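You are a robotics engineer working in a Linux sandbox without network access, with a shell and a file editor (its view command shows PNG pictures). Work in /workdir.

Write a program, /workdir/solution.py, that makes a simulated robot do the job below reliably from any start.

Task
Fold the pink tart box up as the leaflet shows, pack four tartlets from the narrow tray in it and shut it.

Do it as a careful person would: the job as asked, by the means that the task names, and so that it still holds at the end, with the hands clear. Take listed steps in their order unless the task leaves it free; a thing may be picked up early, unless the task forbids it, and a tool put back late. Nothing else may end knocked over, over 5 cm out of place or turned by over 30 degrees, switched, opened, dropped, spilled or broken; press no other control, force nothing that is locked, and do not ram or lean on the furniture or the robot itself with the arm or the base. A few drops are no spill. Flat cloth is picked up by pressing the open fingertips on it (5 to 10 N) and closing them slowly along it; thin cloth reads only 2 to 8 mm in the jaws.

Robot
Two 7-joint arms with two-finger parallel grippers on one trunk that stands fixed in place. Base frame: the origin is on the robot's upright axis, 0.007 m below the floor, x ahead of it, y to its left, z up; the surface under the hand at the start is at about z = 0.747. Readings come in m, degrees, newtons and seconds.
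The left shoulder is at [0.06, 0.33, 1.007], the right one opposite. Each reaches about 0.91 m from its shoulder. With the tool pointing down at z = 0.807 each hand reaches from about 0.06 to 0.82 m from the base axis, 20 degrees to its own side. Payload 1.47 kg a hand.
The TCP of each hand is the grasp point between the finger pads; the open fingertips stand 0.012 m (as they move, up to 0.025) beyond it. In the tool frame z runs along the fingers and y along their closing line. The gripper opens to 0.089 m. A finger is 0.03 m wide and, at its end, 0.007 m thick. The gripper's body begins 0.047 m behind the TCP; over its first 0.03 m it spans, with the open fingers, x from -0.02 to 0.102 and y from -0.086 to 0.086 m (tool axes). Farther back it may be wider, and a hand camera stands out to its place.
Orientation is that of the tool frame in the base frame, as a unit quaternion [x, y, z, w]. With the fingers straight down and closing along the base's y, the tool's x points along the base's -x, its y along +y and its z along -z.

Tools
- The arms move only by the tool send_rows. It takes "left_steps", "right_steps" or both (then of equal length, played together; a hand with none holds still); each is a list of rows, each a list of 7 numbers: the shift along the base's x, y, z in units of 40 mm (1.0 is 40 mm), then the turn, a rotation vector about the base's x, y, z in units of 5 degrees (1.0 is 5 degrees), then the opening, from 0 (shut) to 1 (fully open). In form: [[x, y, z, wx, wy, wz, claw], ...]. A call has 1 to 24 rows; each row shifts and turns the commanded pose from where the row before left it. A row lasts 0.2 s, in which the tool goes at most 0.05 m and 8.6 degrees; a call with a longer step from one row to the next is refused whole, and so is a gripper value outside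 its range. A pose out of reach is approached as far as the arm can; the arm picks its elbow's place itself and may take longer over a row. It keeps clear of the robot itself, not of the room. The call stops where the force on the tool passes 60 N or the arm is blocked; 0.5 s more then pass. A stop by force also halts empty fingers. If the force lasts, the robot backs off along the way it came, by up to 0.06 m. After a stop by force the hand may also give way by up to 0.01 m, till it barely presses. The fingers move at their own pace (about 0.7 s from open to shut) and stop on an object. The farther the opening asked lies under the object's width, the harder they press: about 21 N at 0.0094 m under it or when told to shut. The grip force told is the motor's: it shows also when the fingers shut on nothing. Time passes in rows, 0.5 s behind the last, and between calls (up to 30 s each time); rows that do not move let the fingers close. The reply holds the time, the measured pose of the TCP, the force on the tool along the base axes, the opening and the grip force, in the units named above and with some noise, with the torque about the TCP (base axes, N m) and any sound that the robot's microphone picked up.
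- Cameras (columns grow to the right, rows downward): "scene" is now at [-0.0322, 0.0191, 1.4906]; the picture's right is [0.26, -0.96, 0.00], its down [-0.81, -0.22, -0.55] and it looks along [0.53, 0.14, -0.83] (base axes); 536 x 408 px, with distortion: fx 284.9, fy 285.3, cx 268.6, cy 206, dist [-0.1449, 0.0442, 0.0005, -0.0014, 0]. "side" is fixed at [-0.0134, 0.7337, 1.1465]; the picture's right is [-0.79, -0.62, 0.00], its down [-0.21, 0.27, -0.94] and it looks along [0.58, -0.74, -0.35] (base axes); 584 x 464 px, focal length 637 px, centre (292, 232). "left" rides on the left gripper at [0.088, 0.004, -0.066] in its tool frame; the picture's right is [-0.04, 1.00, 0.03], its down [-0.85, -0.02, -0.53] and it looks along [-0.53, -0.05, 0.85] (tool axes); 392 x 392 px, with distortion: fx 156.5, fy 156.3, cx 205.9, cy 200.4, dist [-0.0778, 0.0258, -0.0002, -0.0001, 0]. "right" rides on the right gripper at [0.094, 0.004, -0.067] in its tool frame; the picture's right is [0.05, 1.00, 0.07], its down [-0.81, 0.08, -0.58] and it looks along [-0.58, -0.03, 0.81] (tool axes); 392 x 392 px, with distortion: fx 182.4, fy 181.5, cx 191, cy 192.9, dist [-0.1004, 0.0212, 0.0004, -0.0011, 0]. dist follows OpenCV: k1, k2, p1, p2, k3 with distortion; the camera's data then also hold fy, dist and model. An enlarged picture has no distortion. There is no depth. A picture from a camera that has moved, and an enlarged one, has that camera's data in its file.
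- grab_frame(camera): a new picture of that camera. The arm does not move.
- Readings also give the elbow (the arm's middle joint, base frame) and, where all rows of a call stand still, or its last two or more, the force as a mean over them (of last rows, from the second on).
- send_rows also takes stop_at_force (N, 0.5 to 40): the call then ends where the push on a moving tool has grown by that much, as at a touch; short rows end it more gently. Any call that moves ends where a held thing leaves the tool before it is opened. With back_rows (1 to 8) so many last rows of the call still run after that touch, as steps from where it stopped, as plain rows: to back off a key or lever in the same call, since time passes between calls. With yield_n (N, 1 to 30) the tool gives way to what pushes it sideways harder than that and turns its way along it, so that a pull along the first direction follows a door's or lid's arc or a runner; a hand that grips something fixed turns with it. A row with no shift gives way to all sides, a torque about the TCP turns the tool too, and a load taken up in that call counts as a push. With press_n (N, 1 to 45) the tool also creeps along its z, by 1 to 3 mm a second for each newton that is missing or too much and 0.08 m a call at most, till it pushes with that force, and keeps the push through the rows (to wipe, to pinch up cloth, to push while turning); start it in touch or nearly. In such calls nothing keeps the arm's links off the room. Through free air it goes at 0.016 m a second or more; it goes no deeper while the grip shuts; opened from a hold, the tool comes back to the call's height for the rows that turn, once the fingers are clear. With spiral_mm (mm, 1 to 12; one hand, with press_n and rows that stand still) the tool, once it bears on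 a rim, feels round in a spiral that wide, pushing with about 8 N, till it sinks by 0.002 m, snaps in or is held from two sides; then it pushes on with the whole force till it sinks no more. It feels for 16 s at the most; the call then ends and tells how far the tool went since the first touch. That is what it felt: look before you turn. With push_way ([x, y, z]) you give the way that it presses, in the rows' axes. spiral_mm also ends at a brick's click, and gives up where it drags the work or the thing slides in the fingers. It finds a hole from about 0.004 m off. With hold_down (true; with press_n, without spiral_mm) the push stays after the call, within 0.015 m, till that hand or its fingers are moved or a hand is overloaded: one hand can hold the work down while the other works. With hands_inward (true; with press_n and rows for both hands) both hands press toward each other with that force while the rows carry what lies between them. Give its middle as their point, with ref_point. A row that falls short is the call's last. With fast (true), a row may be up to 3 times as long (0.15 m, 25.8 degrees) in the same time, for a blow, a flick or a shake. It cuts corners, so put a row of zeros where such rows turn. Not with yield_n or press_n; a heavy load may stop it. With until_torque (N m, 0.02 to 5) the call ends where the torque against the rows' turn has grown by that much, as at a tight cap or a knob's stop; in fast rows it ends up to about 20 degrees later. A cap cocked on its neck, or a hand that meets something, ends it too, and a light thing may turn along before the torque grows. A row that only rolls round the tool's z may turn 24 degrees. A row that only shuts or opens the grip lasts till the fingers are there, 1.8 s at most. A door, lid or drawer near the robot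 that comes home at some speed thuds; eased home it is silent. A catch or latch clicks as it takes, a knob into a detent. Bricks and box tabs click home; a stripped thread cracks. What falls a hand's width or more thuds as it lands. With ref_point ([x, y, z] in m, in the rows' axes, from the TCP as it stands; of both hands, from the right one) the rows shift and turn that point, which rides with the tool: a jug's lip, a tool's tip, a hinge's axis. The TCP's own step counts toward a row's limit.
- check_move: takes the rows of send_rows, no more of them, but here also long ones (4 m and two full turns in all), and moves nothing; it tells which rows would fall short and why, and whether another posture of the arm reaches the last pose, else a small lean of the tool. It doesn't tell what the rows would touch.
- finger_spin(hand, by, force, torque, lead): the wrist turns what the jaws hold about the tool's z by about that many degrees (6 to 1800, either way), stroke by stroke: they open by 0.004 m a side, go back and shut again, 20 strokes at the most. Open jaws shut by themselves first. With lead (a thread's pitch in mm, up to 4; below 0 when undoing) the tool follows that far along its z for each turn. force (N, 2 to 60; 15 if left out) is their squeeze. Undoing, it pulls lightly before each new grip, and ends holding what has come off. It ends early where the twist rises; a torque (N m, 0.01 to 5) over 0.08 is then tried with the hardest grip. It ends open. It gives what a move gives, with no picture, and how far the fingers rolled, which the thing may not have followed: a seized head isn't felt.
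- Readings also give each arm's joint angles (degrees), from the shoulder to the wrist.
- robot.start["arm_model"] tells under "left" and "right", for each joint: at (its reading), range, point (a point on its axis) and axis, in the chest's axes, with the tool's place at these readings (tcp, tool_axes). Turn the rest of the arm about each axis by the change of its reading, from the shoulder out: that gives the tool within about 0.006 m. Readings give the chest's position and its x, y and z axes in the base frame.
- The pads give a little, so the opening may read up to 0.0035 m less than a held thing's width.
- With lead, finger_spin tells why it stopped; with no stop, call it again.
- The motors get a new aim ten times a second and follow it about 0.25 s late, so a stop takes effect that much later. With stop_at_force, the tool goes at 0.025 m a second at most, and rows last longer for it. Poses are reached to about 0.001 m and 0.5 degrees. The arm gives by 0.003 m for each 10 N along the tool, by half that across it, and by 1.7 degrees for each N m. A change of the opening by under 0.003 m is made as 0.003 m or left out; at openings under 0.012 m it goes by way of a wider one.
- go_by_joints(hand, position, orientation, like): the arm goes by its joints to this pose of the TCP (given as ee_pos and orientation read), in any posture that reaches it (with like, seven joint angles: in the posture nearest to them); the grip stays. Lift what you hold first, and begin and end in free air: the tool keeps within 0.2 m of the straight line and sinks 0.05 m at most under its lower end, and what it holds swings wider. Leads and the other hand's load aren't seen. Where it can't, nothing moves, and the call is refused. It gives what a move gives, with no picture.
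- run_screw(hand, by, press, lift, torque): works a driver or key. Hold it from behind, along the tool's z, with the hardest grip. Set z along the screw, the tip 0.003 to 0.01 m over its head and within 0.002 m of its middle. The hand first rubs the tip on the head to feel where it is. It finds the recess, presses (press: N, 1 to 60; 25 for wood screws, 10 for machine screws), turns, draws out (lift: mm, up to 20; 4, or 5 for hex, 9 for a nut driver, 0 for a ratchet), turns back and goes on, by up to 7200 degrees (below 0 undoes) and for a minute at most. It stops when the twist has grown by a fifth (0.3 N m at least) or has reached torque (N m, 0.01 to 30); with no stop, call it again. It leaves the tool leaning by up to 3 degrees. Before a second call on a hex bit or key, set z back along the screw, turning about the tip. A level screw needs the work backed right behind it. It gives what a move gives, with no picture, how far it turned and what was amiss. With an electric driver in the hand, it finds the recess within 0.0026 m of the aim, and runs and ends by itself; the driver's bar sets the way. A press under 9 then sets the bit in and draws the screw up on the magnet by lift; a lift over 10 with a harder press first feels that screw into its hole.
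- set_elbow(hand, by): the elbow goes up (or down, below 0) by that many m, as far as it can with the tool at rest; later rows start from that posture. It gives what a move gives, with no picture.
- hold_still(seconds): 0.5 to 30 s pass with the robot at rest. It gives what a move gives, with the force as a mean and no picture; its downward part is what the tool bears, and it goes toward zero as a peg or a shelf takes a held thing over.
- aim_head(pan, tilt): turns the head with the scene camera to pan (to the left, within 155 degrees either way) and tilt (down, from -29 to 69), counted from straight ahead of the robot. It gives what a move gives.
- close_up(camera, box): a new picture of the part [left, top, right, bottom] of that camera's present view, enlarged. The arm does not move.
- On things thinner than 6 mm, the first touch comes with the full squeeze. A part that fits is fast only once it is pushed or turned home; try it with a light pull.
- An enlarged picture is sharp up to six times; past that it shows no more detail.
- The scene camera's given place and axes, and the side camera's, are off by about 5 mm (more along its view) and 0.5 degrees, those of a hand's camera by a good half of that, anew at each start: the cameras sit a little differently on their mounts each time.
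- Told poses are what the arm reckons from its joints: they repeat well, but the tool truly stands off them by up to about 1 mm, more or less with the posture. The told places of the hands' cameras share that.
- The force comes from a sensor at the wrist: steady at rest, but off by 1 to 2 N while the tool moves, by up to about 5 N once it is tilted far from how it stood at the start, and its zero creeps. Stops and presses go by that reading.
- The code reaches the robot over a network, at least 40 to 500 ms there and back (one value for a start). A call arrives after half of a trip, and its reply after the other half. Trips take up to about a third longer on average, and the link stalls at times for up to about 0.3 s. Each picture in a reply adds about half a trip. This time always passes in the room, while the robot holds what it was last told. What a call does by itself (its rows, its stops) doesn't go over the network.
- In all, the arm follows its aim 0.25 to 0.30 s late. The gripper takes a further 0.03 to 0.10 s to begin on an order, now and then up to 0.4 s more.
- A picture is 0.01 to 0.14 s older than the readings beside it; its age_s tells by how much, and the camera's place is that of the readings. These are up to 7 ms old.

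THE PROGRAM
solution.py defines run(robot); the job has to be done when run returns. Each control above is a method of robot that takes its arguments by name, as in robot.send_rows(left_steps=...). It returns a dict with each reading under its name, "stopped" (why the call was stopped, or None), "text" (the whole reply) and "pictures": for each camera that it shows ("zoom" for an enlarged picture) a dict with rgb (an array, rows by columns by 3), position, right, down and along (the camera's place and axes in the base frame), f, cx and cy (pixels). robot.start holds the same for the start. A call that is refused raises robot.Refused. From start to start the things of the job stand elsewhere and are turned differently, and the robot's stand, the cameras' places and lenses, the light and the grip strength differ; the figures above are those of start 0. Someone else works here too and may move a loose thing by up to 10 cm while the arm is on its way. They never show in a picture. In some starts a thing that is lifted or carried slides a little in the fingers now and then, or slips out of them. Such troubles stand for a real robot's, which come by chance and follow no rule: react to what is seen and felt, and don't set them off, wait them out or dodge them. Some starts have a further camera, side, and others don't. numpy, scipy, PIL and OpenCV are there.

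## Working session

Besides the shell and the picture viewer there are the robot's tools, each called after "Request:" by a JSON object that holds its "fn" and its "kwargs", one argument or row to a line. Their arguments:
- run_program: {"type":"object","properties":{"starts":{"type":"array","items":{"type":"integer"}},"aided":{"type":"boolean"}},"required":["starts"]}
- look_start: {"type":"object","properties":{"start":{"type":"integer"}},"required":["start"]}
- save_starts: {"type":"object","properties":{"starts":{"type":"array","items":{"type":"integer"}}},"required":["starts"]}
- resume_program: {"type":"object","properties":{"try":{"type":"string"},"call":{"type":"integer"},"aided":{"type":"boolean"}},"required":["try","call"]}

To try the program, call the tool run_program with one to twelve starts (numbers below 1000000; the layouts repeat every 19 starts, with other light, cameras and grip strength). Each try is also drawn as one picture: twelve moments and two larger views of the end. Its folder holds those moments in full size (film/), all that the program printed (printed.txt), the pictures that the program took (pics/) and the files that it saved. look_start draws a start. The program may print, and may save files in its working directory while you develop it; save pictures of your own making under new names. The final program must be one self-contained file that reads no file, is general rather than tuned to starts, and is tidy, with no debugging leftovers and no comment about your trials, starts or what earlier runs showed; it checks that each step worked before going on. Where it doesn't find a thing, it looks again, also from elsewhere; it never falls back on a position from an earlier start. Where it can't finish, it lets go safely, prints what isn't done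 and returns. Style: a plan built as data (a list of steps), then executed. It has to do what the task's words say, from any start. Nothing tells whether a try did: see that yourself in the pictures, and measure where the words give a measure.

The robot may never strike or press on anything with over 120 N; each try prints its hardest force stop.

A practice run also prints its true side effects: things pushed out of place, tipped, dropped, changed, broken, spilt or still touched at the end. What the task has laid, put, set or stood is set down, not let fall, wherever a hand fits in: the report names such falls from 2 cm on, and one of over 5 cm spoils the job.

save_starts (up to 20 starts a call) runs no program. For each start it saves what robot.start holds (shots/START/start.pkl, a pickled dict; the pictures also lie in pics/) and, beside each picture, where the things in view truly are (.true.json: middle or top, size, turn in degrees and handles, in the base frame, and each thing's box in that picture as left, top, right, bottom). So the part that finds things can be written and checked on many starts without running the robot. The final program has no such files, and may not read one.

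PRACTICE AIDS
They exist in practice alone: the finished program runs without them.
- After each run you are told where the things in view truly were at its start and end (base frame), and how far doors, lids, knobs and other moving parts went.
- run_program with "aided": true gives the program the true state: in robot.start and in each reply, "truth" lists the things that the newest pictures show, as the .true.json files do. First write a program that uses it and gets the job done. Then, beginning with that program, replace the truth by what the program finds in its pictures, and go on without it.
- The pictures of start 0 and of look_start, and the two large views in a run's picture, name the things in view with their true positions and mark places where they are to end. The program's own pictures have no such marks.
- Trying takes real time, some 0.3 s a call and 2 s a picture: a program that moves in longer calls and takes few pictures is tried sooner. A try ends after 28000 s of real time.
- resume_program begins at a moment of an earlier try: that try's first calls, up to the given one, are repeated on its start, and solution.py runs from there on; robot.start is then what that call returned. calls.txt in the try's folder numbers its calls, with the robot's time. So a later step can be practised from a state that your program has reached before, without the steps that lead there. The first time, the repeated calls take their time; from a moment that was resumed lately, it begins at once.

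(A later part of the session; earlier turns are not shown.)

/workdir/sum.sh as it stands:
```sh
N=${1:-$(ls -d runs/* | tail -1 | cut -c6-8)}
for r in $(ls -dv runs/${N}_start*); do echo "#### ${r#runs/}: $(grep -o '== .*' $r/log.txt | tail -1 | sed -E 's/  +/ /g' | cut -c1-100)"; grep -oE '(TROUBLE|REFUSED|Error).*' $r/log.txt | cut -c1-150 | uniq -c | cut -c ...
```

Request:
{"fn": "run_program", "kwargs": {
  "starts": [23,24,27,29,30,34,35,36,37,41],
  "aided": true
}}

```text
start 23: the program ran to its end; ended at 946 s after 567 calls; force stops 0; side effects: none; picture: runs/091_start23/film.png
truly, at the start (base frame, m): pink tart box middle [0.421, -0.1, 0.746], turned -173.0 degrees; tartlet middle [0.612, 0.142, 0.761], turned -129.0 degrees; pink tart box inside top [0.421, -0.101, 0.747], turned -173.0 degrees; tartlet middle [0.455, 0.144, 0.761], turned 172.0 degrees; tartlet middle [0.525, 0.17, 0.761], turned 168.0 degrees; tartlet middle [0.365, 0.179, 0.761], turned -55.0 degrees; pink tart box left side middle [0.533, -0.086, 0.746], turned to -0.0 degrees (shut 90.0, open 0.0); pink tart box back wall middle [0.435, -0.216, 0.746], turned to -0.0 degrees (shut 90.0, open 0.0); pink tart box left back ear middle [0.547, -0.201, 0.746], turned to 0.0 degrees (shut 90.0, open 0.0); pink tart box right side middle [0.309, -0.114, 0.746], turned to -0.0 degrees (shut 90.0, open 0.0); pink tart box front wall middle [0.407, 0.016, 0.746], turned to -0.0 degrees (shut 90.0, open 0.0); pump barrel middle [0.439, 0.273, 0.771], turned -106.0 degrees; pink tart box right back ear middle [0.323, -0.229, 0.746], turned to 0.0 degrees (shut 90.0, open 0.0); pink tart box left front ear middle [0.519, 0.029, 0.746], turned to -0.0 degrees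 (shut 90.0, open 0.0); pink tart box wall top middle [0.403, 0.045, 0.746], turned to -0.0 degrees (shut 90.0, open 0.0); seal ring middle [0.375, 0.257, 0.749], turned -119.0 degrees
truly, at the end (base frame, m): pink tart box middle [0.456, -0.036, 0.746], turned -178.0 degrees; tartlet middle [0.612, 0.142, 0.761], turned -129.0 degrees; pink tart box inside top [0.456, -0.038, 0.747], turned -178.0 degrees; tartlet middle [0.455, 0.144, 0.761], turned 172.0 degrees; tartlet middle [0.525, 0.17, 0.761], turned 168.0 degrees; tartlet middle [0.365, 0.179, 0.761], turned -55.0 degrees; pink tart box lid middle [0.466, -0.266, 0.747], turned to -0.1 degrees (shut 90.0, open 0.0); pink tart box left lid wing middle [0.57, -0.265, 0.747], turned to 0.2 degrees (shut 90.0, open 0.0); pink tart box left back ear middle [0.518, -0.124, 0.773], turned to 83.9 degrees (shut 90.0, open 0.0); pink tart box back wall middle [0.461, -0.153, 0.747], turned to 0.1 degrees (shut 90.0, open 0.0); pink tart box lid flap middle [0.471, -0.37, 0.76], turned to 35.1 degrees (shut 90.0, open 0.0); pink tart box right back ear middle [0.403, -0.128, 0.773], turned to 85.5 degrees (shut 90.0, open 0.0); pink tart box right lid wing middle [0.363, -0.274, 0.753], turned to 18.2 degrees (shut 90.0, open 0.0); pink tart box left side middle [0.543, -0.033, 0.774], turned to 89.6 degrees (shut 90.0, open 0.0); pink tart box right side middle [0.37, -0.04, 0.774], turned to 89.7 degrees (shut 90.0, open 0.0); tart box leaflet middle [0.769, -0.206, 0.878], turned -104.0 degrees
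truly, parts that move: pink tart box left side turns from 90 (shut) to 0 (open) degrees: -0 at the start, -0 to 149.6 on the way, 89.6 at the end; pink tart box back wall turns from 90 (shut) to 0 (open) degrees: -0 at the start, -3.1 to 86.9 on the way, 0.1 at the end; pink tart box left back ear turns from 90 (shut) to 0 (open) degrees: 0 at the start, -27.7 to 145.6 on the way, 83.9 at the end; pink tart box right side turns from 90 (shut) to 0 (open) degrees: -0 at the start, -0 to 150.3 on the way, 89.7 at the end; pink tart box front wall turns from 90 (shut) to 0 (open) degrees: -0 at the start, -0 to 90.6 on the way, 89.5 at the end; pink tart box right back ear turns from 90 (shut) to 0 (open) degrees: 0 at the start, -27.9 to 149.1 on the way, 85.5 at the end; pink tart box left front ear turns from 90 (shut) to 0 (open) degrees: -0 at the start, -27.7 to 149.3 on the way, 89.6 at the end; pink tart box wall top turns from 90 (shut) to 0 (open) degrees: -0 at the start, -2.6 to 95.9 on the way, 94.5 at the end

start 24: the program ran to its end; ended at 1120 s after 681 calls; force stops 0; side effects: none; picture: runs/091_start24/film.png
truly, at the start (base frame, m): pink tart box middle [0.409, -0.126, 0.732], turned 156.0 degrees; tartlet middle [0.557, 0.182, 0.746], turned 155.0 degrees; pink tart box inside top [0.409, -0.127, 0.733], turned 156.0 degrees; tartlet middle [0.471, 0.18, 0.746], turned -145.0 degrees; tartlet middle [0.404, 0.226, 0.746], turned 145.0 degrees; tartlet middle [0.335, 0.22, 0.746], turned 87.0 degrees; pump barrel middle [0.38, 0.315, 0.756], turned -137.0 degrees; plunger spring middle [0.496, 0.338, 0.744], turned -34.0 degrees; narrow tray middle [0.445, 0.196, 0.735], turned -107.0 degrees; pump plunger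 middle [0.577, 0.381, 0.79], turned -89.0 degrees; plunger knob middle [0.45, 0.441, 0.744], turned 139.0 degrees; pink tart box front wall middle [0.457, -0.019, 0.732], turned to -0.0 degrees (shut 90.0, open 0.0); pink tart box left side middle [0.512, -0.172, 0.732], turned to -0.0 degrees (shut 90.0, open 0.0); pump nozzle middle [0.576, 0.435, 0.759], turned -89.0 degrees; seal ring middle [0.305, 0.333, 0.735], turned -115.0 degrees; pump parts holder middle [0.577, 0.408, 0.742], turned -89.0 degrees
truly, at the end (base frame, m): pink tart box middle [0.491, -0.062, 0.732], turned -178.0 degrees; tartlet middle [0.527, -0.094, 0.744], turned -119.0 degrees; pink tart box inside top [0.491, -0.063, 0.733], turned -178.0 degrees; tartlet middle [0.524, -0.024, 0.744], turned 152.0 degrees; tartlet middle [0.455, -0.1, 0.744], turned -138.0 degrees; tartlet middle [0.454, -0.028, 0.744], turned 134.0 degrees; pink tart box lid middle [0.491, -0.067, 0.785], turned to 92.5 degrees (shut 90.0, open 0.0); pink tart box back wall middle [0.495, -0.152, 0.759], turned to 88.4 degrees (shut 90.0, open 0.0); pink tart box left back ear middle [0.552, -0.147, 0.759], turned to 89.8 degrees (shut 90.0, open 0.0); pink tart box right back ear middle [0.437, -0.151, 0.759], turned to 89.5 degrees (shut 90.0, open 0.0); pink tart box left lid wing middle [0.573, -0.06, 0.763], turned to 91.9 degrees (shut 90.0, open 0.0); pink tart box right lid wing middle [0.41, -0.066, 0.763], turned to 92.3 degrees (shut 90.0, open 0.0); pink tart box left side middle [0.578, -0.059, 0.759], turned to 89.3 degrees (shut 90.0, open 0.0); pink tart box right side middle [0.405, -0.065, 0.759], turned to 89.3 degrees (shut 90.0, open 0.0); pink tart box wall top middle [0.488, 0.026, 0.786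], turned to 88.4 degrees (shut 90.0, open 0.0); pink tart box front wall middle [0.488, 0.028, 0.76], turned to 89.5 degrees (shut 90.0, open 0.0)
truly, parts that move: pink tart box front wall turns from 90 (shut) to 0 (open) degrees: -0 at the start, -0 to 90.5 on the way, 89.5 at the end; pink tart box left side turns from 90 (shut) to 0 (open) degrees: -0 at the start, -0 to 149.4 on the way, 89.3 at the end; pink tart box right front ear turns from 90 (shut) to 0 (open) degrees: -0 at the start, -31.2 to 149.1 on the way, 89.6 at the end; pink tart box inner wall turns from 90 (shut) to 0 (open) degrees: -0 at the start, -0.1 to 126.3 on the way, 90.8 at the end; pink tart box wall top turns from 90 (shut) to 0 (open) degrees: -0 at the start, -2.5 to 90 on the way, 88.4 at the end; pink tart box left front ear turns from 90 (shut) to 0 (open) degrees: -0 at the start, -27.7 to 148.6 on the way, 89.6 at the end; pink tart box right side turns from 90 (shut) to 0 (open) degrees: -0 at the start, -0 to 151 on the way, 89.3 at the end; pink tart box back wall turns from 90 (shut) to 0 (open) degrees: -0 at the start, -3.7 to 90.4 on the way, 88.4 at the end

start 27: the program ran to its end; ended at 517 s after 321 calls; force stops 3, the hardest at 90 N; side effects: none; picture: runs/091_start27/film.png
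truly, at the start (base frame, m): pink tart box middle [0.47, -0.168, 0.738], turned 178.0 degrees; tartlet middle [0.513, 0.119, 0.752], turned -90.0 degrees; pink tart box inside top [0.47, -0.17, 0.739], turned 178.0 degrees; tartlet middle [0.576, 0.134, 0.752], turned 33.0 degrees; tartlet middle [0.433, 0.111, 0.752], turned -46.0 degrees; tartlet middle [0.669, 0.14, 0.752], turned -6.0 degrees; plunger spring middle [0.476, 0.268, 0.749], turned -117.0 degrees; pump plunger middle [0.589, 0.27, 0.795], turned -112.0 degrees; pump barrel middle [0.382, 0.239, 0.762], turned -145.0 degrees; plunger knob middle [0.49, 0.36, 0.75], turned 48.0 degrees; pump nozzle middle [0.609, 0.32, 0.765], turned -112.0 degrees; pink tart box right side middle [0.357, -0.165, 0.738], turned to -0.0 degrees (shut 90.0, open 0.0); pump parts holder middle [0.599, 0.295, 0.748], turned -112.0 degrees; pink tart box front wall middle [0.473, -0.052, 0.738], turned to -0.0 degrees (shut 90.0, open 0.0); seal ring middle [0.329, 0.288, 0.741], turned -130.0 degrees; pink tart box right front ear middle [0.361, -0.048, 0.738], turned to -0.0 degrees (shut 90.0, open 0.0)
truly, at the end (base frame, m): pink tart box middle [0.482, -0.152, 0.738], turned 180.0 degrees; tartlet middle [0.513, 0.119, 0.752], turned -90.0 degrees; pink tart box inside top [0.482, -0.153, 0.739], turned 180.0 degrees; tartlet middle [0.607, 0.115, 0.752], turned 33.0 degrees; tartlet middle [0.433, 0.111, 0.752], turned -46.0 degrees; tartlet middle [0.669, 0.14, 0.752], turned -6.0 degrees; pink tart box left front ear middle [0.539, -0.065, 0.765], turned to 89.6 degrees (shut 90.0, open 0.0); pink tart box wall top middle [0.482, -0.064, 0.792], turned to 94.8 degrees (shut 90.0, open 0.0); pink tart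 box front wall middle [0.482, -0.062, 0.765], turned to 89.5 degrees (shut 90.0, open 0.0); pink tart box inner wall middle [0.482, -0.067, 0.765], turned to 84.4 degrees (shut 90.0, open 0.0); pink tart box right front ear middle [0.425, -0.064, 0.765], turned to 89.6 degrees (shut 90.0, open 0.0); pink tart box right side middle [0.395, -0.151, 0.765], turned to 89.8 degrees (shut 90.0, open 0.0); pink tart box left side middle [0.568, -0.152, 0.765], turned to 89.8 degrees (shut 90.0, open 0.0); narrow tray middle [0.545, 0.112, 0.741], turned -88.0 degrees; pink tart box right back ear middle [0.424, -0.241, 0.765], turned to 84.4 degrees (shut 90.0, open 0.0); pink tart box left back ear middle [0.539, -0.244, 0.765], turned to 80.2 degrees (shut 90.0, open 0.0)
truly, parts that move: pink tart box right side turns from 90 (shut) to 0 (open) degrees: -0 at the start, -0 to 149.6 on the way, 89.8 at the end; pink tart box front wall turns from 90 (shut) to 0 (open) degrees: -0 at the start, -0 to 90.5 on the way, 89.5 at the end; pink tart box right front ear turns from 90 (shut) to 0 (open) degrees: -0 at the start, -27.7 to 150.6 on the way, 89.6 at the end; pink tart box inner wall turns from 90 (shut) to 0 (open) degrees: -0 at the start, -0 to 126.4 on the way, 84.4 at the end; pink tart box wall top turns from 90 (shut) to 0 (open) degrees: -0 at the start, -2.6 to 96.7 on the way, 94.8 at the end; pink tart box back wall turns from 90 (shut) to 0 (open) degrees: -0 at the start, -3.5 to -0 on the way, 0 at the end; pink tart box right back ear turns from 90 (shut) to 0 (open) degrees: 0 at the start, -27.7 to 148.5 on the way, 84.4 at the end; pink tart box right lid wing turns from 90 (shut) to 0 (open) degrees: 0 at the start, 0 to 0 on the way, 0 at the end

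start 29: the program ran to its end; ended at 525 s after 351 calls; force stops 0; side effects: party box is still touched; picture: runs/091_start29/film.png
truly, at the start (base frame, m): pink tart box middle [0.512, -0.034, 0.736], turned 164.0 degrees; tartlet middle [0.616, 0.211, 0.751], turned 111.0 degrees; pink tart box inside top [0.512, -0.035, 0.737], turned 164.0 degrees; tartlet middle [0.349, 0.244, 0.751], turned -143.0 degrees; tartlet middle [0.438, 0.248, 0.751], turned -25.0 degrees; tartlet middle [0.55, 0.221, 0.751], turned 104.0 degrees; pink tart box back wall middle [0.48, -0.146, 0.736], turned to -0.0 degrees (shut 90.0, open 0.0); pink tart box left back ear middle [0.588, -0.176, 0.736], turned to 0.0 degrees (shut 90.0, open 0.0); pink tart box left side middle [0.621, -0.065, 0.736], turned to -0.0 degrees (shut 90.0, open 0.0); pink tart box right back ear middle [0.372, -0.114, 0.736], turned to 0.0 degrees (shut 90.0, open 0.0); pink tart box right side middle [0.403, -0.002, 0.736], turned to -0.0 degrees (shut 90.0, open 0.0); pink tart box lid middle [0.449, -0.254, 0.736], turned to 0.0 degrees (shut 90.0, open 0.0); pink tart box front wall middle [0.544, 0.079, 0.736], turned to -0.0 degrees (shut 90.0, open 0.0); pink tart box left lid wing middle [0.548, -0.287, 0.736], turned to 0.0 degrees (shut 90.0, open 0.0); pink tart box left front ear middle [0.652, 0.047, 0.736], turned to -0.0 degrees (shut 90.0, open 0.0); pink tart box wall top middle [0.552, 0.107, 0.736], turned to -0.0 degrees (shut 90.0, open 0.0)
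truly, at the end (base frame, m): pink tart box middle [0.477, -0.165, 0.736], turned 179.0 degrees; tartlet middle [0.616, 0.211, 0.751], turned 111.0 degrees; pink tart box inside top [0.477, -0.166, 0.737], turned 179.0 degrees; tartlet middle [0.349, 0.244, 0.751], turned -143.0 degrees; tartlet middle [0.438, 0.248, 0.751], turned -25.0 degrees; tartlet middle [0.55, 0.221, 0.751], turned 104.0 degrees; pink tart box right back ear middle [0.416, -0.252, 0.765], turned to 87.2 degrees (shut 90.0, open 0.0); pink tart box right side middle [0.389, -0.163, 0.763], turned to 85.7 degrees (shut 90.0, open 0.0); pink tart box back wall middle [0.475, -0.281, 0.736], turned to 0.0 degrees (shut 90.0, open 0.0); pink tart box left back ear middle [0.563, -0.252, 0.775], turned to 94.0 degrees (shut 90.0, open 0.0); pink tart box left front ear middle [0.587, -0.051, 0.753], turned to -2.4 degrees (shut 90.0, open 0.0); pink tart box left side middle [0.584, -0.167, 0.754], turned to 41.2 degrees (shut 90.0, open 0.0); pink tart box front wall middle [0.48, -0.048, 0.736], turned to 0.1 degrees (shut 90.0, open 0.0); pink tart box wall top middle [0.48, -0.019, 0.736], turned to -0.0 degrees (shut 90.0, open 0.0); pink tart box right front ear middle [0.42, -0.075, 0.765], turned to 88.1 degrees (shut 90.0, open 0.0); pink tart box inner wall middle [0.481, 0.01, 0.736], turned to -0.0 degrees (shut 90.0, open 0.0)
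truly, parts that move: pink tart box back wall turns from 90 (shut) to 0 (open) degrees: -0 at the start, -0.2 to 0.1 on the way, 0 at the end; pink tart box left back ear turns from 90 (shut) to 0 (open) degrees: 0 at the start, -27.7 to 162.3 on the way, 94 at the end; pink tart box left side turns from 90 (shut) to 0 (open) degrees: -0 at the start, -0 to 150.1 on the way, 41.2 at the end; pink tart box right back ear turns from 90 (shut) to 0 (open) degrees: 0 at the start, -39.7 to 151.4 on the way, 87.2 at the end; pink tart box right side turns from 90 (shut) to 0 (open) degrees: -0 at the start, -0 to 152.7 on the way, 85.7 at the end; pink tart box lid turns from 90 (shut) to 0 (open) degrees: 0 at the start, -0.1 to 0.1 on the way, 0 at the end; pink tart box front wall turns from 90 (shut) to 0 (open) degrees: -0 at the start, -0.3 to 0.1 on the way, 0.1 at the end; pink tart box left lid wing turns from 90 (shut) to 0 (open) degrees: 0 at the start, 0 to 0 on the way, 0 at the end

start 30: the program ran to its end; ended at 1101 s after 600 calls; force stops 0; side effects: none; picture: runs/091_start30/film.png
truly, at the start (base frame, m): pink tart box middle [0.546, -0.11, 0.74], turned 162.0 degrees; tartlet middle [0.605, 0.213, 0.755], turned -138.0 degrees; pink tart box inside top [0.545, -0.111, 0.741], turned 162.0 degrees; tartlet middle [0.498, 0.227, 0.755], turned 152.0 degrees; tartlet middle [0.422, 0.224, 0.755], turned 169.0 degrees; tartlet middle [0.68, 0.172, 0.755], turned -52.0 degrees; pink tart box right side middle [0.438, -0.075, 0.74], turned to -0.0 degrees (shut 90.0, open 0.0); pink tart box right front ear middle [0.474, 0.035, 0.74], turned to -0.0 degrees (shut 90.0, open 0.0); pump plunger middle [0.635, 0.42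, 0.799], turned -58.0 degrees; pump barrel middle [0.482, 0.323, 0.765], turned -42.0 degrees; plunger knob middle [0.508, 0.386, 0.753], turned 118.0 degrees; pump nozzle middle [0.606, 0.467, 0.768], turned -58.0 degrees; pink tart box front wall middle [0.582, 0.001, 0.74], turned to -0.0 degrees (shut 90.0, open 0.0); pink tart box right back ear middle [0.402, -0.186, 0.74], turned to 0.0 degrees (shut 90.0, open 0.0); plunger spring middle [0.573, 0.327, 0.752], turned -119.0 degrees; pink tart box wall top middle [0.591, 0.029, 0.74], turned to -0.0 degrees (shut 90.0, open 0.0)
truly, at the end (base frame, m): pink tart box middle [0.486, -0.044, 0.74], turned -178.0 degrees; tartlet middle [0.521, -0.079, 0.753], turned -29.0 degrees; pink tart box inside top [0.486, -0.046, 0.741], turned -178.0 degrees; tartlet middle [0.519, -0.007, 0.753], turned 180.0 degrees; tartlet middle [0.451, -0.079, 0.753], turned 168.0 degrees; tartlet middle [0.447, -0.011, 0.753], turned 117.0 degrees; pink tart box lid middle [0.486, -0.049, 0.792], turned to 92.2 degrees (shut 90.0, open 0.0); pink tart box back wall middle [0.489, -0.134, 0.767], turned to 89.3 degrees (shut 90.0, open 0.0); pink tart box right back ear middle [0.432, -0.134, 0.767], turned to 89.6 degrees (shut 90.0, open 0.0); pink tart box left back ear middle [0.547, -0.129, 0.767], turned to 89.6 degrees (shut 90.0, open 0.0); pink tart box right lid wing middle [0.404, -0.049, 0.77], turned to 93.4 degrees (shut 90.0, open 0.0); pink tart box left lid wing middle [0.567, -0.042, 0.77], turned to 92.9 degrees (shut 90.0, open 0.0); pink tart box right side middle [0.399, -0.048, 0.767], turned to 89.5 degrees (shut 90.0, open 0.0); pink tart box left side middle [0.572, -0.041, 0.767], turned to 89.4 degrees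 (shut 90.0, open 0.0); pink tart box wall top middle [0.482, 0.043, 0.794], turned to 92.3 degrees (shut 90.0, open 0.0); pink tart box front wall middle [0.482, 0.045, 0.767], turned to 89.5 degrees (shut 90.0, open 0.0)
truly, parts that move: pink tart box right side turns from 90 (shut) to 0 (open) degrees: -0 at the start, -0 to 150.2 on the way, 89.5 at the end; pink tart box right front ear turns from 90 (shut) to 0 (open) degrees: -0 at the start, -27.7 to 151.4 on the way, 89.6 at the end; pink tart box front wall turns from 90 (shut) to 0 (open) degrees: -0 at the start, -0 to 90.5 on the way, 89.5 at the end; pink tart box right back ear turns from 90 (shut) to 0 (open) degrees: 0 at the start, -27.7 to 150.7 on the way, 89.6 at the end; pink tart box wall top turns from 90 (shut) to 0 (open) degrees: -0 at the start, -0.9 to 96.3 on the way, 92.3 at the end; pink tart box back wall turns from 90 (shut) to 0 (open) degrees: -0 at the start, -0.4 to 90.5 on the way, 89.3 at the end; pink tart box inner wall turns from 90 (shut) to 0 (open) degrees: -0 at the start, -0 to 125.8 on the way, 86.9 at the end; pink tart box right lid wing turns from 90 (shut) to 0 (open) degrees: 0 at the start, 0 to 165.2 on the way, 93.4 at the end

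start 34: the program ran to its end; ended at 970 s after 644 calls; force stops 0; side effects: none; picture: runs/091_start34/film.png
truly, at the start (base frame, m): pink tart box middle [0.413, -0.188, 0.74], turned 160.0 degrees; tartlet middle [0.436, 0.126, 0.754], turned 173.0 degrees; pink tart box inside top [0.413, -0.189, 0.741], turned 160.0 degrees; tartlet middle [0.367, 0.137, 0.754], turned -114.0 degrees; tartlet middle [0.549, 0.11, 0.754], turned -145.0 degrees; tartlet middle [0.595, 0.064, 0.754], turned 5.0 degrees; pump barrel middle [0.446, 0.246, 0.765], turned -79.0 degrees; seal ring middle [0.388, 0.284, 0.743], turned -89.0 degrees; plunger knob middle [0.524, 0.321, 0.753], turned 107.0 degrees; plunger spring middle [0.56, 0.215, 0.752], turned -60.0 degrees; drip tray middle [0.397, 0.368, 0.748], turned -98.0 degrees; narrow tray middle [0.5, 0.104, 0.743], turned -104.0 degrees; pump plunger middle [0.629, 0.246, 0.8], turned -81.0 degrees; pump nozzle middle [0.62, 0.301, 0.768], turned -81.0 degrees; pink tart box left side middle [0.52, -0.226, 0.74], turned to -0.0 degrees (shut 90.0, open 0.0); pink tart box front wall middle [0.452, -0.078, 0.74], turned to -0.0 degrees (shut 90.0, open 0.0)
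truly, at the end (base frame, m): pink tart box middle [0.475, -0.145, 0.74], turned -178.0 degrees; tartlet middle [0.51, -0.178, 0.752], turned 13.0 degrees; pink tart box inside top [0.475, -0.146, 0.741], turned -178.0 degrees; tartlet middle [0.507, -0.11, 0.752], turned 172.0 degrees; tartlet middle [0.438, -0.183, 0.752], turned -130.0 degrees; tartlet middle [0.435, -0.109, 0.752], turned -147.0 degrees; pink tart box lid middle [0.475, -0.15, 0.792], turned to 93.1 degrees (shut 90.0, open 0.0); pink tart box back wall middle [0.478, -0.235, 0.767], turned to 88.6 degrees (shut 90.0, open 0.0); pink tart box left back ear middle [0.536, -0.23, 0.767], turned to 89.5 degrees (shut 90.0, open 0.0); pink tart box right back ear middle [0.421, -0.235, 0.767], turned to 89.5 degrees (shut 90.0, open 0.0); pink tart box left lid wing middle [0.557, -0.144, 0.77], turned to 91.8 degrees (shut 90.0, open 0.0); pink tart box right lid wing middle [0.393, -0.15, 0.77], turned to 91.8 degrees (shut 90.0, open 0.0); pink tart box left side middle [0.561, -0.142, 0.767], turned to 89.4 degrees (shut 90.0, open 0.0); pink tart box right side middle [0.389, -0.148, 0.767], turned to 89.5 degrees (shut 90.0, open 0.0); pink tart box wall top middle [0.471, -0.057, 0.794], turned to 93.2 degrees (shut 90.0, open 0.0); pink tart box front wall middle [0.471, -0.055, 0.768], turned to 89.5 degrees (shut 90.0, open 0.0)
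truly, parts that move: pink tart box left side turns from 90 (shut) to 0 (open) degrees: -0 at the start, -0 to 149.8 on the way, 89.4 at the end; pink tart box front wall turns from 90 (shut) to 0 (open) degrees: -0 at the start, -0 to 90.5 on the way, 89.5 at the end; pink tart box right front ear turns from 90 (shut) to 0 (open) degrees: -0 at the start, -33.4 to 152.2 on the way, 89.6 at the end; pink tart box inner wall turns from 90 (shut) to 0 (open) degrees: -0 at the start, -0.1 to 126.4 on the way, 86 at the end; pink tart box wall top turns from 90 (shut) to 0 (open) degrees: -0 at the start, -2.6 to 96 on the way, 93.2 at the end; pink tart box right side turns from 90 (shut) to 0 (open) degrees: -0 at the start, -0 to 151.4 on the way, 89.5 at the end; pink tart box back wall turns from 90 (shut) to 0 (open) degrees: -0 at the start, -0.3 to 90.4 on the way, 88.6 at the end; pink tart box right back ear turns from 90 (shut) to 0 (open) degrees: 0 at the start, -33.3 to 151.8 on the way, 89.5 at the end

start 35: the program ran to its end; ended at 955 s after 610 calls; force stops 0; side effects: none; picture: runs/091_start35/film.png
truly, at the start (base frame, m): pink tart box middle [0.408, -0.065, 0.747], turned 168.0 degrees; tartlet middle [0.452, 0.212, 0.762], turned 70.0 degrees; pink tart box inside top [0.408, -0.066, 0.748], turned 168.0 degrees; tartlet middle [0.551, 0.243, 0.762], turned 173.0 degrees; tartlet middle [0.315, 0.229, 0.762], turned -106.0 degrees; tartlet middle [0.4, 0.242, 0.762], turned -166.0 degrees; pump plunger middle [0.45, 0.413, 0.803], turned -99.0 degrees; pump nozzle middle [0.458, 0.464, 0.773], turned -99.0 degrees; pump parts holder middle [0.454, 0.438, 0.757], turned -99.0 degrees; plunger knob middle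 [0.369, 0.437, 0.759], turned 122.0 degrees; plunger spring middle [0.423, 0.331, 0.758], turned -31.0 degrees; pump barrel middle [0.371, 0.337, 0.77], turned -112.0 degrees; custard pump stand middle [0.382, 0.612, 0.782], turned -119.0 degrees; drip tray middle [0.299, 0.489, 0.755], turned -44.0 degrees; custard pump leaflet middle [0.674, 0.634, 0.879], turned -88.0 degrees; narrow tray middle [0.429, 0.234, 0.75], turned -94.0 degrees
truly, at the end (base frame, m): pink tart box middle [0.486, -0.034, 0.747], turned -178.0 degrees; tartlet middle [0.522, -0.068, 0.76], turned -141.0 degrees; pink tart box inside top [0.486, -0.035, 0.748], turned -178.0 degrees; tartlet middle [0.519, 0.004, 0.76], turned 148.0 degrees; tartlet middle [0.451, -0.071, 0.76], turned -109.0 degrees; tartlet middle [0.449, -0.001, 0.76], turned -38.0 degrees; pink tart box lid middle [0.486, -0.04, 0.799], turned to 93.6 degrees (shut 90.0, open 0.0); pink tart box back wall middle [0.489, -0.125, 0.774], turned to 87.9 degrees (shut 90.0, open 0.0); pink tart box right back ear middle [0.432, -0.124, 0.774], turned to 89.5 degrees (shut 90.0, open 0.0); pink tart box left back ear middle [0.546, -0.119, 0.774], turned to 89.5 degrees (shut 90.0, open 0.0); pink tart box right lid wing middle [0.404, -0.04, 0.777], turned to 91.5 degrees (shut 90.0, open 0.0); pink tart box left lid wing middle [0.567, -0.033, 0.777], turned to 91.9 degrees (shut 90.0, open 0.0); pink tart box right side middle [0.399, -0.038, 0.774], turned to 89.7 degrees (shut 90.0, open 0.0); pink tart box left side middle [0.572, -0.031, 0.774], turned to 89.7 degrees (shut 90.0, open 0.0); pink tart box wall top middle [0.482, 0.053, 0.801], turned to 95.2 degrees (shut 90.0, open 0.0); pink tart box front wall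 middle [0.482, 0.056, 0.774], turned to 89.5 degrees (shut 90.0, open 0.0)
truly, parts that move: pink tart box inner wall turns from 90 (shut) to 0 (open) degrees: -0 at the start, -0 to 125.5 on the way, 84 at the end; pink tart box wall top turns from 90 (shut) to 0 (open) degrees: -0 at the start, -0 to 96.4 on the way, 95.2 at the end; pink tart box right front ear turns from 90 (shut) to 0 (open) degrees: -0 at the start, -32.7 to 152.6 on the way, 89.6 at the end; pink tart box front wall turns from 90 (shut) to 0 (open) degrees: -0 at the start, -0 to 90.5 on the way, 89.5 at the end; pink tart box left front ear turns from 90 (shut) to 0 (open) degrees: -0 at the start, -27.7 to 149.6 on the way, 89.6 at the end; pink tart box right side turns from 90 (shut) to 0 (open) degrees: -0 at the start, -0 to 151.3 on the way, 89.7 at the end; pink tart box left side turns from 90 (shut) to 0 (open) degrees: -0 at the start, -0 to 149.4 on the way, 89.7 at the end; pink tart box back wall turns from 90 (shut) to 0 (open) degrees: -0 at the start, -0.5 to 90.4 on the way, 87.9 at the end

start 36: the program ran to its end; ended at 382 s after 257 calls; force stops 0; side effects: party box is still touched; picture: runs/091_start36/film.png
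truly, at the start (base frame, m): pink tart box middle [0.467, -0.129, 0.746], turned -174.0 degrees; tartlet middle [0.563, 0.166, 0.761], turned 151.0 degrees; pink tart box inside top [0.467, -0.13, 0.747], turned -174.0 degrees; tartlet middle [0.493, 0.144, 0.761], turned -30.0 degrees; tartlet middle [0.407, 0.14, 0.761], turned 58.0 degrees; tartlet middle [0.655, 0.143, 0.761], turned 22.0 degrees; pump barrel middle [0.428, 0.242, 0.771], turned -37.0 degrees; plunger spring middle [0.502, 0.286, 0.758], turned -126.0 degrees; pump plunger middle [0.599, 0.303, 0.805], turned -54.0 degrees; pump nozzle middle [0.567, 0.347, 0.774], turned -54.0 degrees; narrow tray middle [0.519, 0.15, 0.749], turned -83.0 degrees; pump parts holder middle [0.583, 0.325, 0.757], turned -54.0 degrees; plunger knob middle [0.493, 0.397, 0.759], turned 61.0 degrees; seal ring middle [0.332, 0.281, 0.749], turned -125.0 degrees; drip tray middle [0.355, 0.376, 0.754], turned -99.0 degrees; pink tart box right side middle [0.355, -0.141, 0.746], turned to -0.0 degrees (shut 90.0, open 0.0)
truly, at the end (base frame, m): pink tart box middle [0.475, -0.165, 0.746], turned -178.0 degrees; tartlet middle [0.563, 0.166, 0.761], turned 151.0 degrees; pink tart box inside top [0.475, -0.166, 0.747], turned -178.0 degrees; tartlet middle [0.493, 0.144, 0.761], turned -30.0 degrees; tartlet middle [0.407, 0.14, 0.761], turned 58.0 degrees; tartlet middle [0.655, 0.143, 0.761], turned 22.0 degrees; pink tart box right front ear middle [0.411, -0.079, 0.777], turned to 87.8 degrees (shut 90.0, open 0.0); pink tart box right back ear middle [0.418, -0.258, 0.776], turned to 84.1 degrees (shut 90.0, open 0.0); pink tart box right side middle [0.386, -0.169, 0.773], turned to 82.8 degrees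 (shut 90.0, open 0.0); pink tart box left back ear middle [0.54, -0.253, 0.776], turned to 82.8 degrees (shut 90.0, open 0.0); pink tart box back wall middle [0.48, -0.282, 0.746], turned to 0.0 degrees (shut 90.0, open 0.0); pink tart box left side middle [0.564, -0.161, 0.773], turned to 83.5 degrees (shut 90.0, open 0.0); pink tart box front wall middle [0.47, -0.049, 0.746], turned to -0.0 degrees (shut 90.0, open 0.0); pink tart box wall top middle [0.469, -0.019, 0.746], turned to -0.0 degrees (shut 90.0, open 0.0); pink tart box inner wall middle [0.468, 0.01, 0.746], turned to -0.0 degrees (shut 90.0, open 0.0); pink tart box left front ear middle [0.565, -0.045, 0.772], turned to -11.2 degrees (shut 90.0, open 0.0)
truly, parts that move: pink tart box right side turns from 90 (shut) to 0 (open) degrees: -0 at the start, -0 to 150.3 on the way, 82.8 at the end; pink tart box inner wall turns from 90 (shut) to 0 (open) degrees: -0 at the start, -0 to -0 on the way, -0 at the end; pink tart box wall top turns from 90 (shut) to 0 (open) degrees: -0 at the start, -0 to -0 on the way, -0 at the end; pink tart box right front ear turns from 90 (shut) to 0 (open) degrees: -0 at the start, -28.2 to 149.6 on the way, 87.8 at the end; pink tart box front wall turns from 90 (shut) to 0 (open) degrees: -0 at the start, -0 to -0 on the way, -0 at the end; pink tart box left side turns from 90 (shut) to 0 (open) degrees: -0 at the start, -0 to 149.3 on the way, 83.5 at the end; pink tart box right back ear turns from 90 (shut) to 0 (open) degrees: 0 at the start, -28.1 to 146.1 on the way, 84.1 at the end; pink tart box back wall turns from 90 (shut) to 0 (open) degrees: -0 at the start, -0.2 to -0 on the way, 0 at the end

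start 37: the program ran to its end; ended at 47 s after 46 calls; force stops 0; side effects: none; picture: runs/091_start37/film.png
truly, at the start (base frame, m): pink tart box middle [0.462, -0.143, 0.74], turned -162.0 degrees; tartlet middle [0.58, 0.167, 0.754], turned 50.0 degrees; pink tart box inside top [0.463, -0.144, 0.741], turned -162.0 degrees; tartlet middle [0.483, 0.128, 0.754], turned -5.0 degrees; tartlet middle [0.339, 0.116, 0.754], turned -2.0 degrees; tartlet middle [0.41, 0.149, 0.754], turned -7.0 degrees; pump barrel middle [0.383, 0.221, 0.764], turned -50.0 degrees; pump plunger middle [0.504, 0.29, 0.798], turned -119.0 degrees; plunger spring middle [0.424, 0.271, 0.751], turned -49.0 degrees; pink tart box right side middle [0.355, -0.178, 0.74], turned to -0.0 degrees (shut 90.0, open 0.0); narrow tray middle [0.452, 0.134, 0.742], turned -87.0 degrees; seal ring middle [0.32, 0.219, 0.742], turned -85.0 degrees; pink tart box back wall middle [0.499, -0.254, 0.74], turned to -0.0 degrees (shut 90.0, open 0.0); pump nozzle middle [0.531, 0.338, 0.767], turned -119.0 degrees; pink tart box right back ear middle [0.391, -0.288, 0.74], turned to 0.0 degrees (shut 90.0, open 0.0); pump parts holder middle [0.518, 0.314, 0.75], turned -119.0 degrees
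truly, at the end (base frame, m): pink tart box middle [0.462, -0.143, 0.74], turned -162.0 degrees; tartlet middle [0.58, 0.167, 0.754], turned 50.0 degrees; pink tart box inside top [0.463, -0.144, 0.741], turned -162.0 degrees; tartlet middle [0.483, 0.128, 0.754], turned -5.0 degrees; tartlet middle [0.339, 0.116, 0.754], turned -2.0 degrees; tartlet middle [0.41, 0.149, 0.754], turned -7.0 degrees; pump barrel middle [0.383, 0.221, 0.764], turned -50.0 degrees; drip tray middle [0.325, 0.383, 0.747], turned -59.0 degrees; plunger spring middle [0.424, 0.271, 0.751], turned -49.0 degrees; seal ring middle [0.32, 0.219, 0.742], turned -85.0 degrees; plunger knob middle [0.46, 0.361, 0.752], turned 37.0 degrees; pump plunger middle [0.504, 0.29, 0.798], turned -119.0 degrees; pump nozzle middle [0.531, 0.338, 0.767], turned -119.0 degrees; pump parts holder middle [0.518, 0.314, 0.75], turned -119.0 degrees; custard pump stand middle [0.438, 0.498, 0.776], turned -146.0 degrees; pink tart box right lid wing middle [0.436, -0.397, 0.74], turned to 0.0 degrees (shut 90.0, open 0.0)
truly, parts that move: pink tart box right side turns from 90 (shut) to 0 (open) degrees: -0 at the start, -0 to -0 on the way, -0 at the end; pink tart box back wall turns from 90 (shut) to 0 (open) degrees: -0 at the start, -0 to -0 on the way, -0 at the end; pink tart box right back ear turns from 90 (shut) to 0 (open) degrees: 0 at the start, 0 to 0 on the way, 0 at the end; pink tart box right lid wing turns from 90 (shut) to 0 (open) degrees: 0 at the start, 0 to 0 on the way, 0 at the end

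start 41: the program ran to its end; ended at 1025 s after 474 calls; force stops 3, the hardest at 64 N; side effects: none; picture: runs/091_start41/film.png
truly, at the start (base frame, m): pink tart box middle [0.45, -0.176, 0.737], turned 158.0 degrees; tartlet middle [0.648, 0.056, 0.751], turned -130.0 degrees; pink tart box inside top [0.449, -0.177, 0.738], turned 158.0 degrees; tartlet middle [0.401, 0.098, 0.751], turned 19.0 degrees; tartlet middle [0.553, 0.078, 0.751], turned 49.0 degrees; tartlet middle [0.467, 0.099, 0.751], turned 12.0 degrees; tart box leaflet middle [0.714, -0.249, 0.868], turned -94.0 degrees; pink tart box left side middle [0.554, -0.218, 0.737], turned to -0.0 degrees (shut 90.0, open 0.0); pink tart box left back ear middle [0.51, -0.326, 0.737], turned to 0.0 degrees (shut 90.0, open 0.0); pump barrel middle [0.399, 0.244, 0.762], turned -97.0 degrees; plunger spring middle [0.476, 0.223, 0.749], turned -88.0 degrees; pump plunger middle [0.544, 0.263, 0.796], turned -84.0 degrees; plunger knob middle [0.465, 0.282, 0.749], turned 96.0 degrees; pink tart box left front ear middle [0.598, -0.11, 0.737], turned to -0.0 degrees (shut 90.0, open 0.0); seal ring middle [0.334, 0.201, 0.74], turned -91.0 degrees; narrow tray middle [0.529, 0.091, 0.74], turned 80.0 degrees
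truly, at the end (base frame, m): pink tart box middle [0.408, -0.106, 0.737], turned -179.0 degrees; tartlet middle [0.648, 0.056, 0.751], turned -130.0 degrees; pink tart box inside top [0.408, -0.107, 0.738], turned -179.0 degrees; tartlet middle [0.401, 0.098, 0.751], turned 19.0 degrees; tartlet middle [0.553, 0.078, 0.751], turned 49.0 degrees; tartlet middle [0.467, 0.099, 0.751], turned 12.0 degrees; pink tart box wall top middle [0.405, -0.018, 0.791], turned to 95.5 degrees (shut 90.0, open 0.0); pink tart box left front ear middle [0.462, -0.017, 0.764], turned to 89.6 degrees (shut 90.0, open 0.0); pink tart box right front ear middle [0.349, -0.02, 0.764], turned to 89.6 degrees (shut 90.0, open 0.0); pink tart box front wall middle [0.405, -0.016, 0.764], turned to 89.5 degrees (shut 90.0, open 0.0); pink tart box inner wall middle [0.406, -0.021, 0.764], turned to 83.7 degrees (shut 90.0, open 0.0); pink tart box right side middle [0.322, -0.108, 0.764], turned to 89.9 degrees (shut 90.0, open 0.0); pink tart box left side middle [0.494, -0.104, 0.764], turned to 89.9 degrees (shut 90.0, open 0.0); narrow tray middle [0.529, 0.091, 0.74], turned 80.0 degrees; pink tart box right back ear middle [0.352, -0.195, 0.764], turned to 87.6 degrees (shut 90.0, open 0.0); pink tart box left back ear middle [0.467, -0.195, 0.764], turned to 83.9 degrees (shut 90.0, open 0.0)
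truly, parts that move: pink tart box left side turns from 90 (shut) to 0 (open) degrees: -0 at the start, -0 to 149.9 on the way, 89.9 at the end; pink tart box left back ear turns from 90 (shut) to 0 (open) degrees: 0 at the start, -27.7 to 145.2 on the way, 83.9 at the end; pink tart box left front ear turns from 90 (shut) to 0 (open) degrees: -0 at the start, -27.7 to 148.3 on the way, 89.6 at the end; pink tart box right front ear turns from 90 (shut) to 0 (open) degrees: -0 at the start, -38.4 to 149.1 on the way, 89.6 at the end; pink tart box right side turns from 90 (shut) to 0 (open) degrees: -0 at the start, -0 to 152.4 on the way, 89.9 at the end; pink tart box right back ear turns from 90 (shut) to 0 (open) degrees: 0 at the start, -38.3 to 151.1 on the way, 87.6 at the end; pink tart box front wall turns from 90 (shut) to 0 (open) degrees: -0 at the start, -0.1 to 90.5 on the way, 89.5 at the end; pink tart box back wall turns from 90 (shut) to 0 (open) degrees: -0 at the start, -2.6 to 0.2 on the way, 0 at the end
```

```bash
cd /workdir; bash sum.sh
```

```text
#### 091_start23: == 12 fold the near wing False t=900 real=1332 call=567 [456.4 -35.2 747. ] 182.5 ns=89 fs=89 nfe=90
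 1 TROUBLE turn in the near back ear: the hands do not both fit at the box
 5 TROUBLE fold the near wing: the hands do not both fit at the box
#### 091_start24: == 20 shut the lid True t=1118 real=1486 call=681 [490.4 -60.2 732.5] 182.1 ns=89 fs=89 nfe=90 nbe=9
 1 TROUBLE pack tartlet 3: the left hand stopped in row 3 (left hand): the held thing left the tool; the commanded pose is now the measured one
#### 091_start27: == 9 lock the inner wall over the ears False t=517 real=713 call=321 [ 475.5 -180. 738.1] 180.3 ns=8
 1 TROUBLE lock the inner wall over the ears: the right hand stopped in row 2 (right hand): the force on the tool passed its limit at 82 N (the readings 
 1 TROUBLE lock the inner wall over the ears: the right hand finds no free way
 1 TROUBLE lock the inner wall over the ears: the right hand stopped in row 17 (right hand): the force on the tool passed its limit at 90 N (the readings
 1 TROUBLE lock the inner wall over the ears: the left hand stopped in row 4 (left hand): the arm was blocked (hand on the other arm); the commanded pose
 1 TROUBLE lock the inner wall over the ears: the left hand stopped in row 4 (right hand): the force on the tool passed its limit at 61 N (the readings a
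#### 091_start29: == 7 turn in the far front ear False t=524 real=678 call=351 [ 476.1 -164.3 736. ] 178.5 ns=86 fs=79
 1 TROUBLE turn in the far back ear: not yet as it should be
 5 TROUBLE turn in the far front ear: not yet as it should be
#### 091_start30: == 20 shut the lid True t=1098 real=1438 call=600 [483.9 -42.4 740.2] 182.1 ns=89 fs=89 nfe=90 nbe=9
#### 091_start34: == 20 shut the lid True t=969 real=1295 call=644 [ 473.8 -143.5 740.6] 182.4 ns=89 fs=89 nfe=90 nbe=
#### 091_start35: == 20 shut the lid True t=954 real=1311 call=610 [484.7 -32.3 747.4] 182.1 ns=89 fs=89 nfe=90 nbe=90
#### 091_start36: == 6 turn in the near front ear False t=381 real=532 call=257 [ 475.2 -164.2 746. ] 182.2 ns=102 fs=
 5 TROUBLE turn in the near front ear: not yet as it should be
#### 091_start37: == 0 find the blank and the tartlets False t=46 real=52 call=46 [450. 0. 747.] 180.0 
 5 TROUBLE find the blank and the tartlets: the box is nowhere to be seen
#### 091_start41: == 9 lock the inner wall over the ears False t=1024 real=1300 call=474 [ 409.7 -105.3 736.6] 181.6 n
 1 TROUBLE lock the inner wall over the ears: the left hand stopped in row 1 (right hand): the force on the tool passed its limit at 60 N (the readings a
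 1 TROUBLE lock the inner wall over the ears: the box has been moved
 1 TROUBLE lock the inner wall over the ears: the right hand stopped in row 15 (right hand): the force on the tool passed its limit at 60 N (the readings
 1 TROUBLE lock the inner wall over the ears: the right hand stopped in row 15 (right hand): the force on the tool passed its limit at 64 N (the readings
 1 TROUBLE lock the inner wall over the ears: the tabs did not click
```

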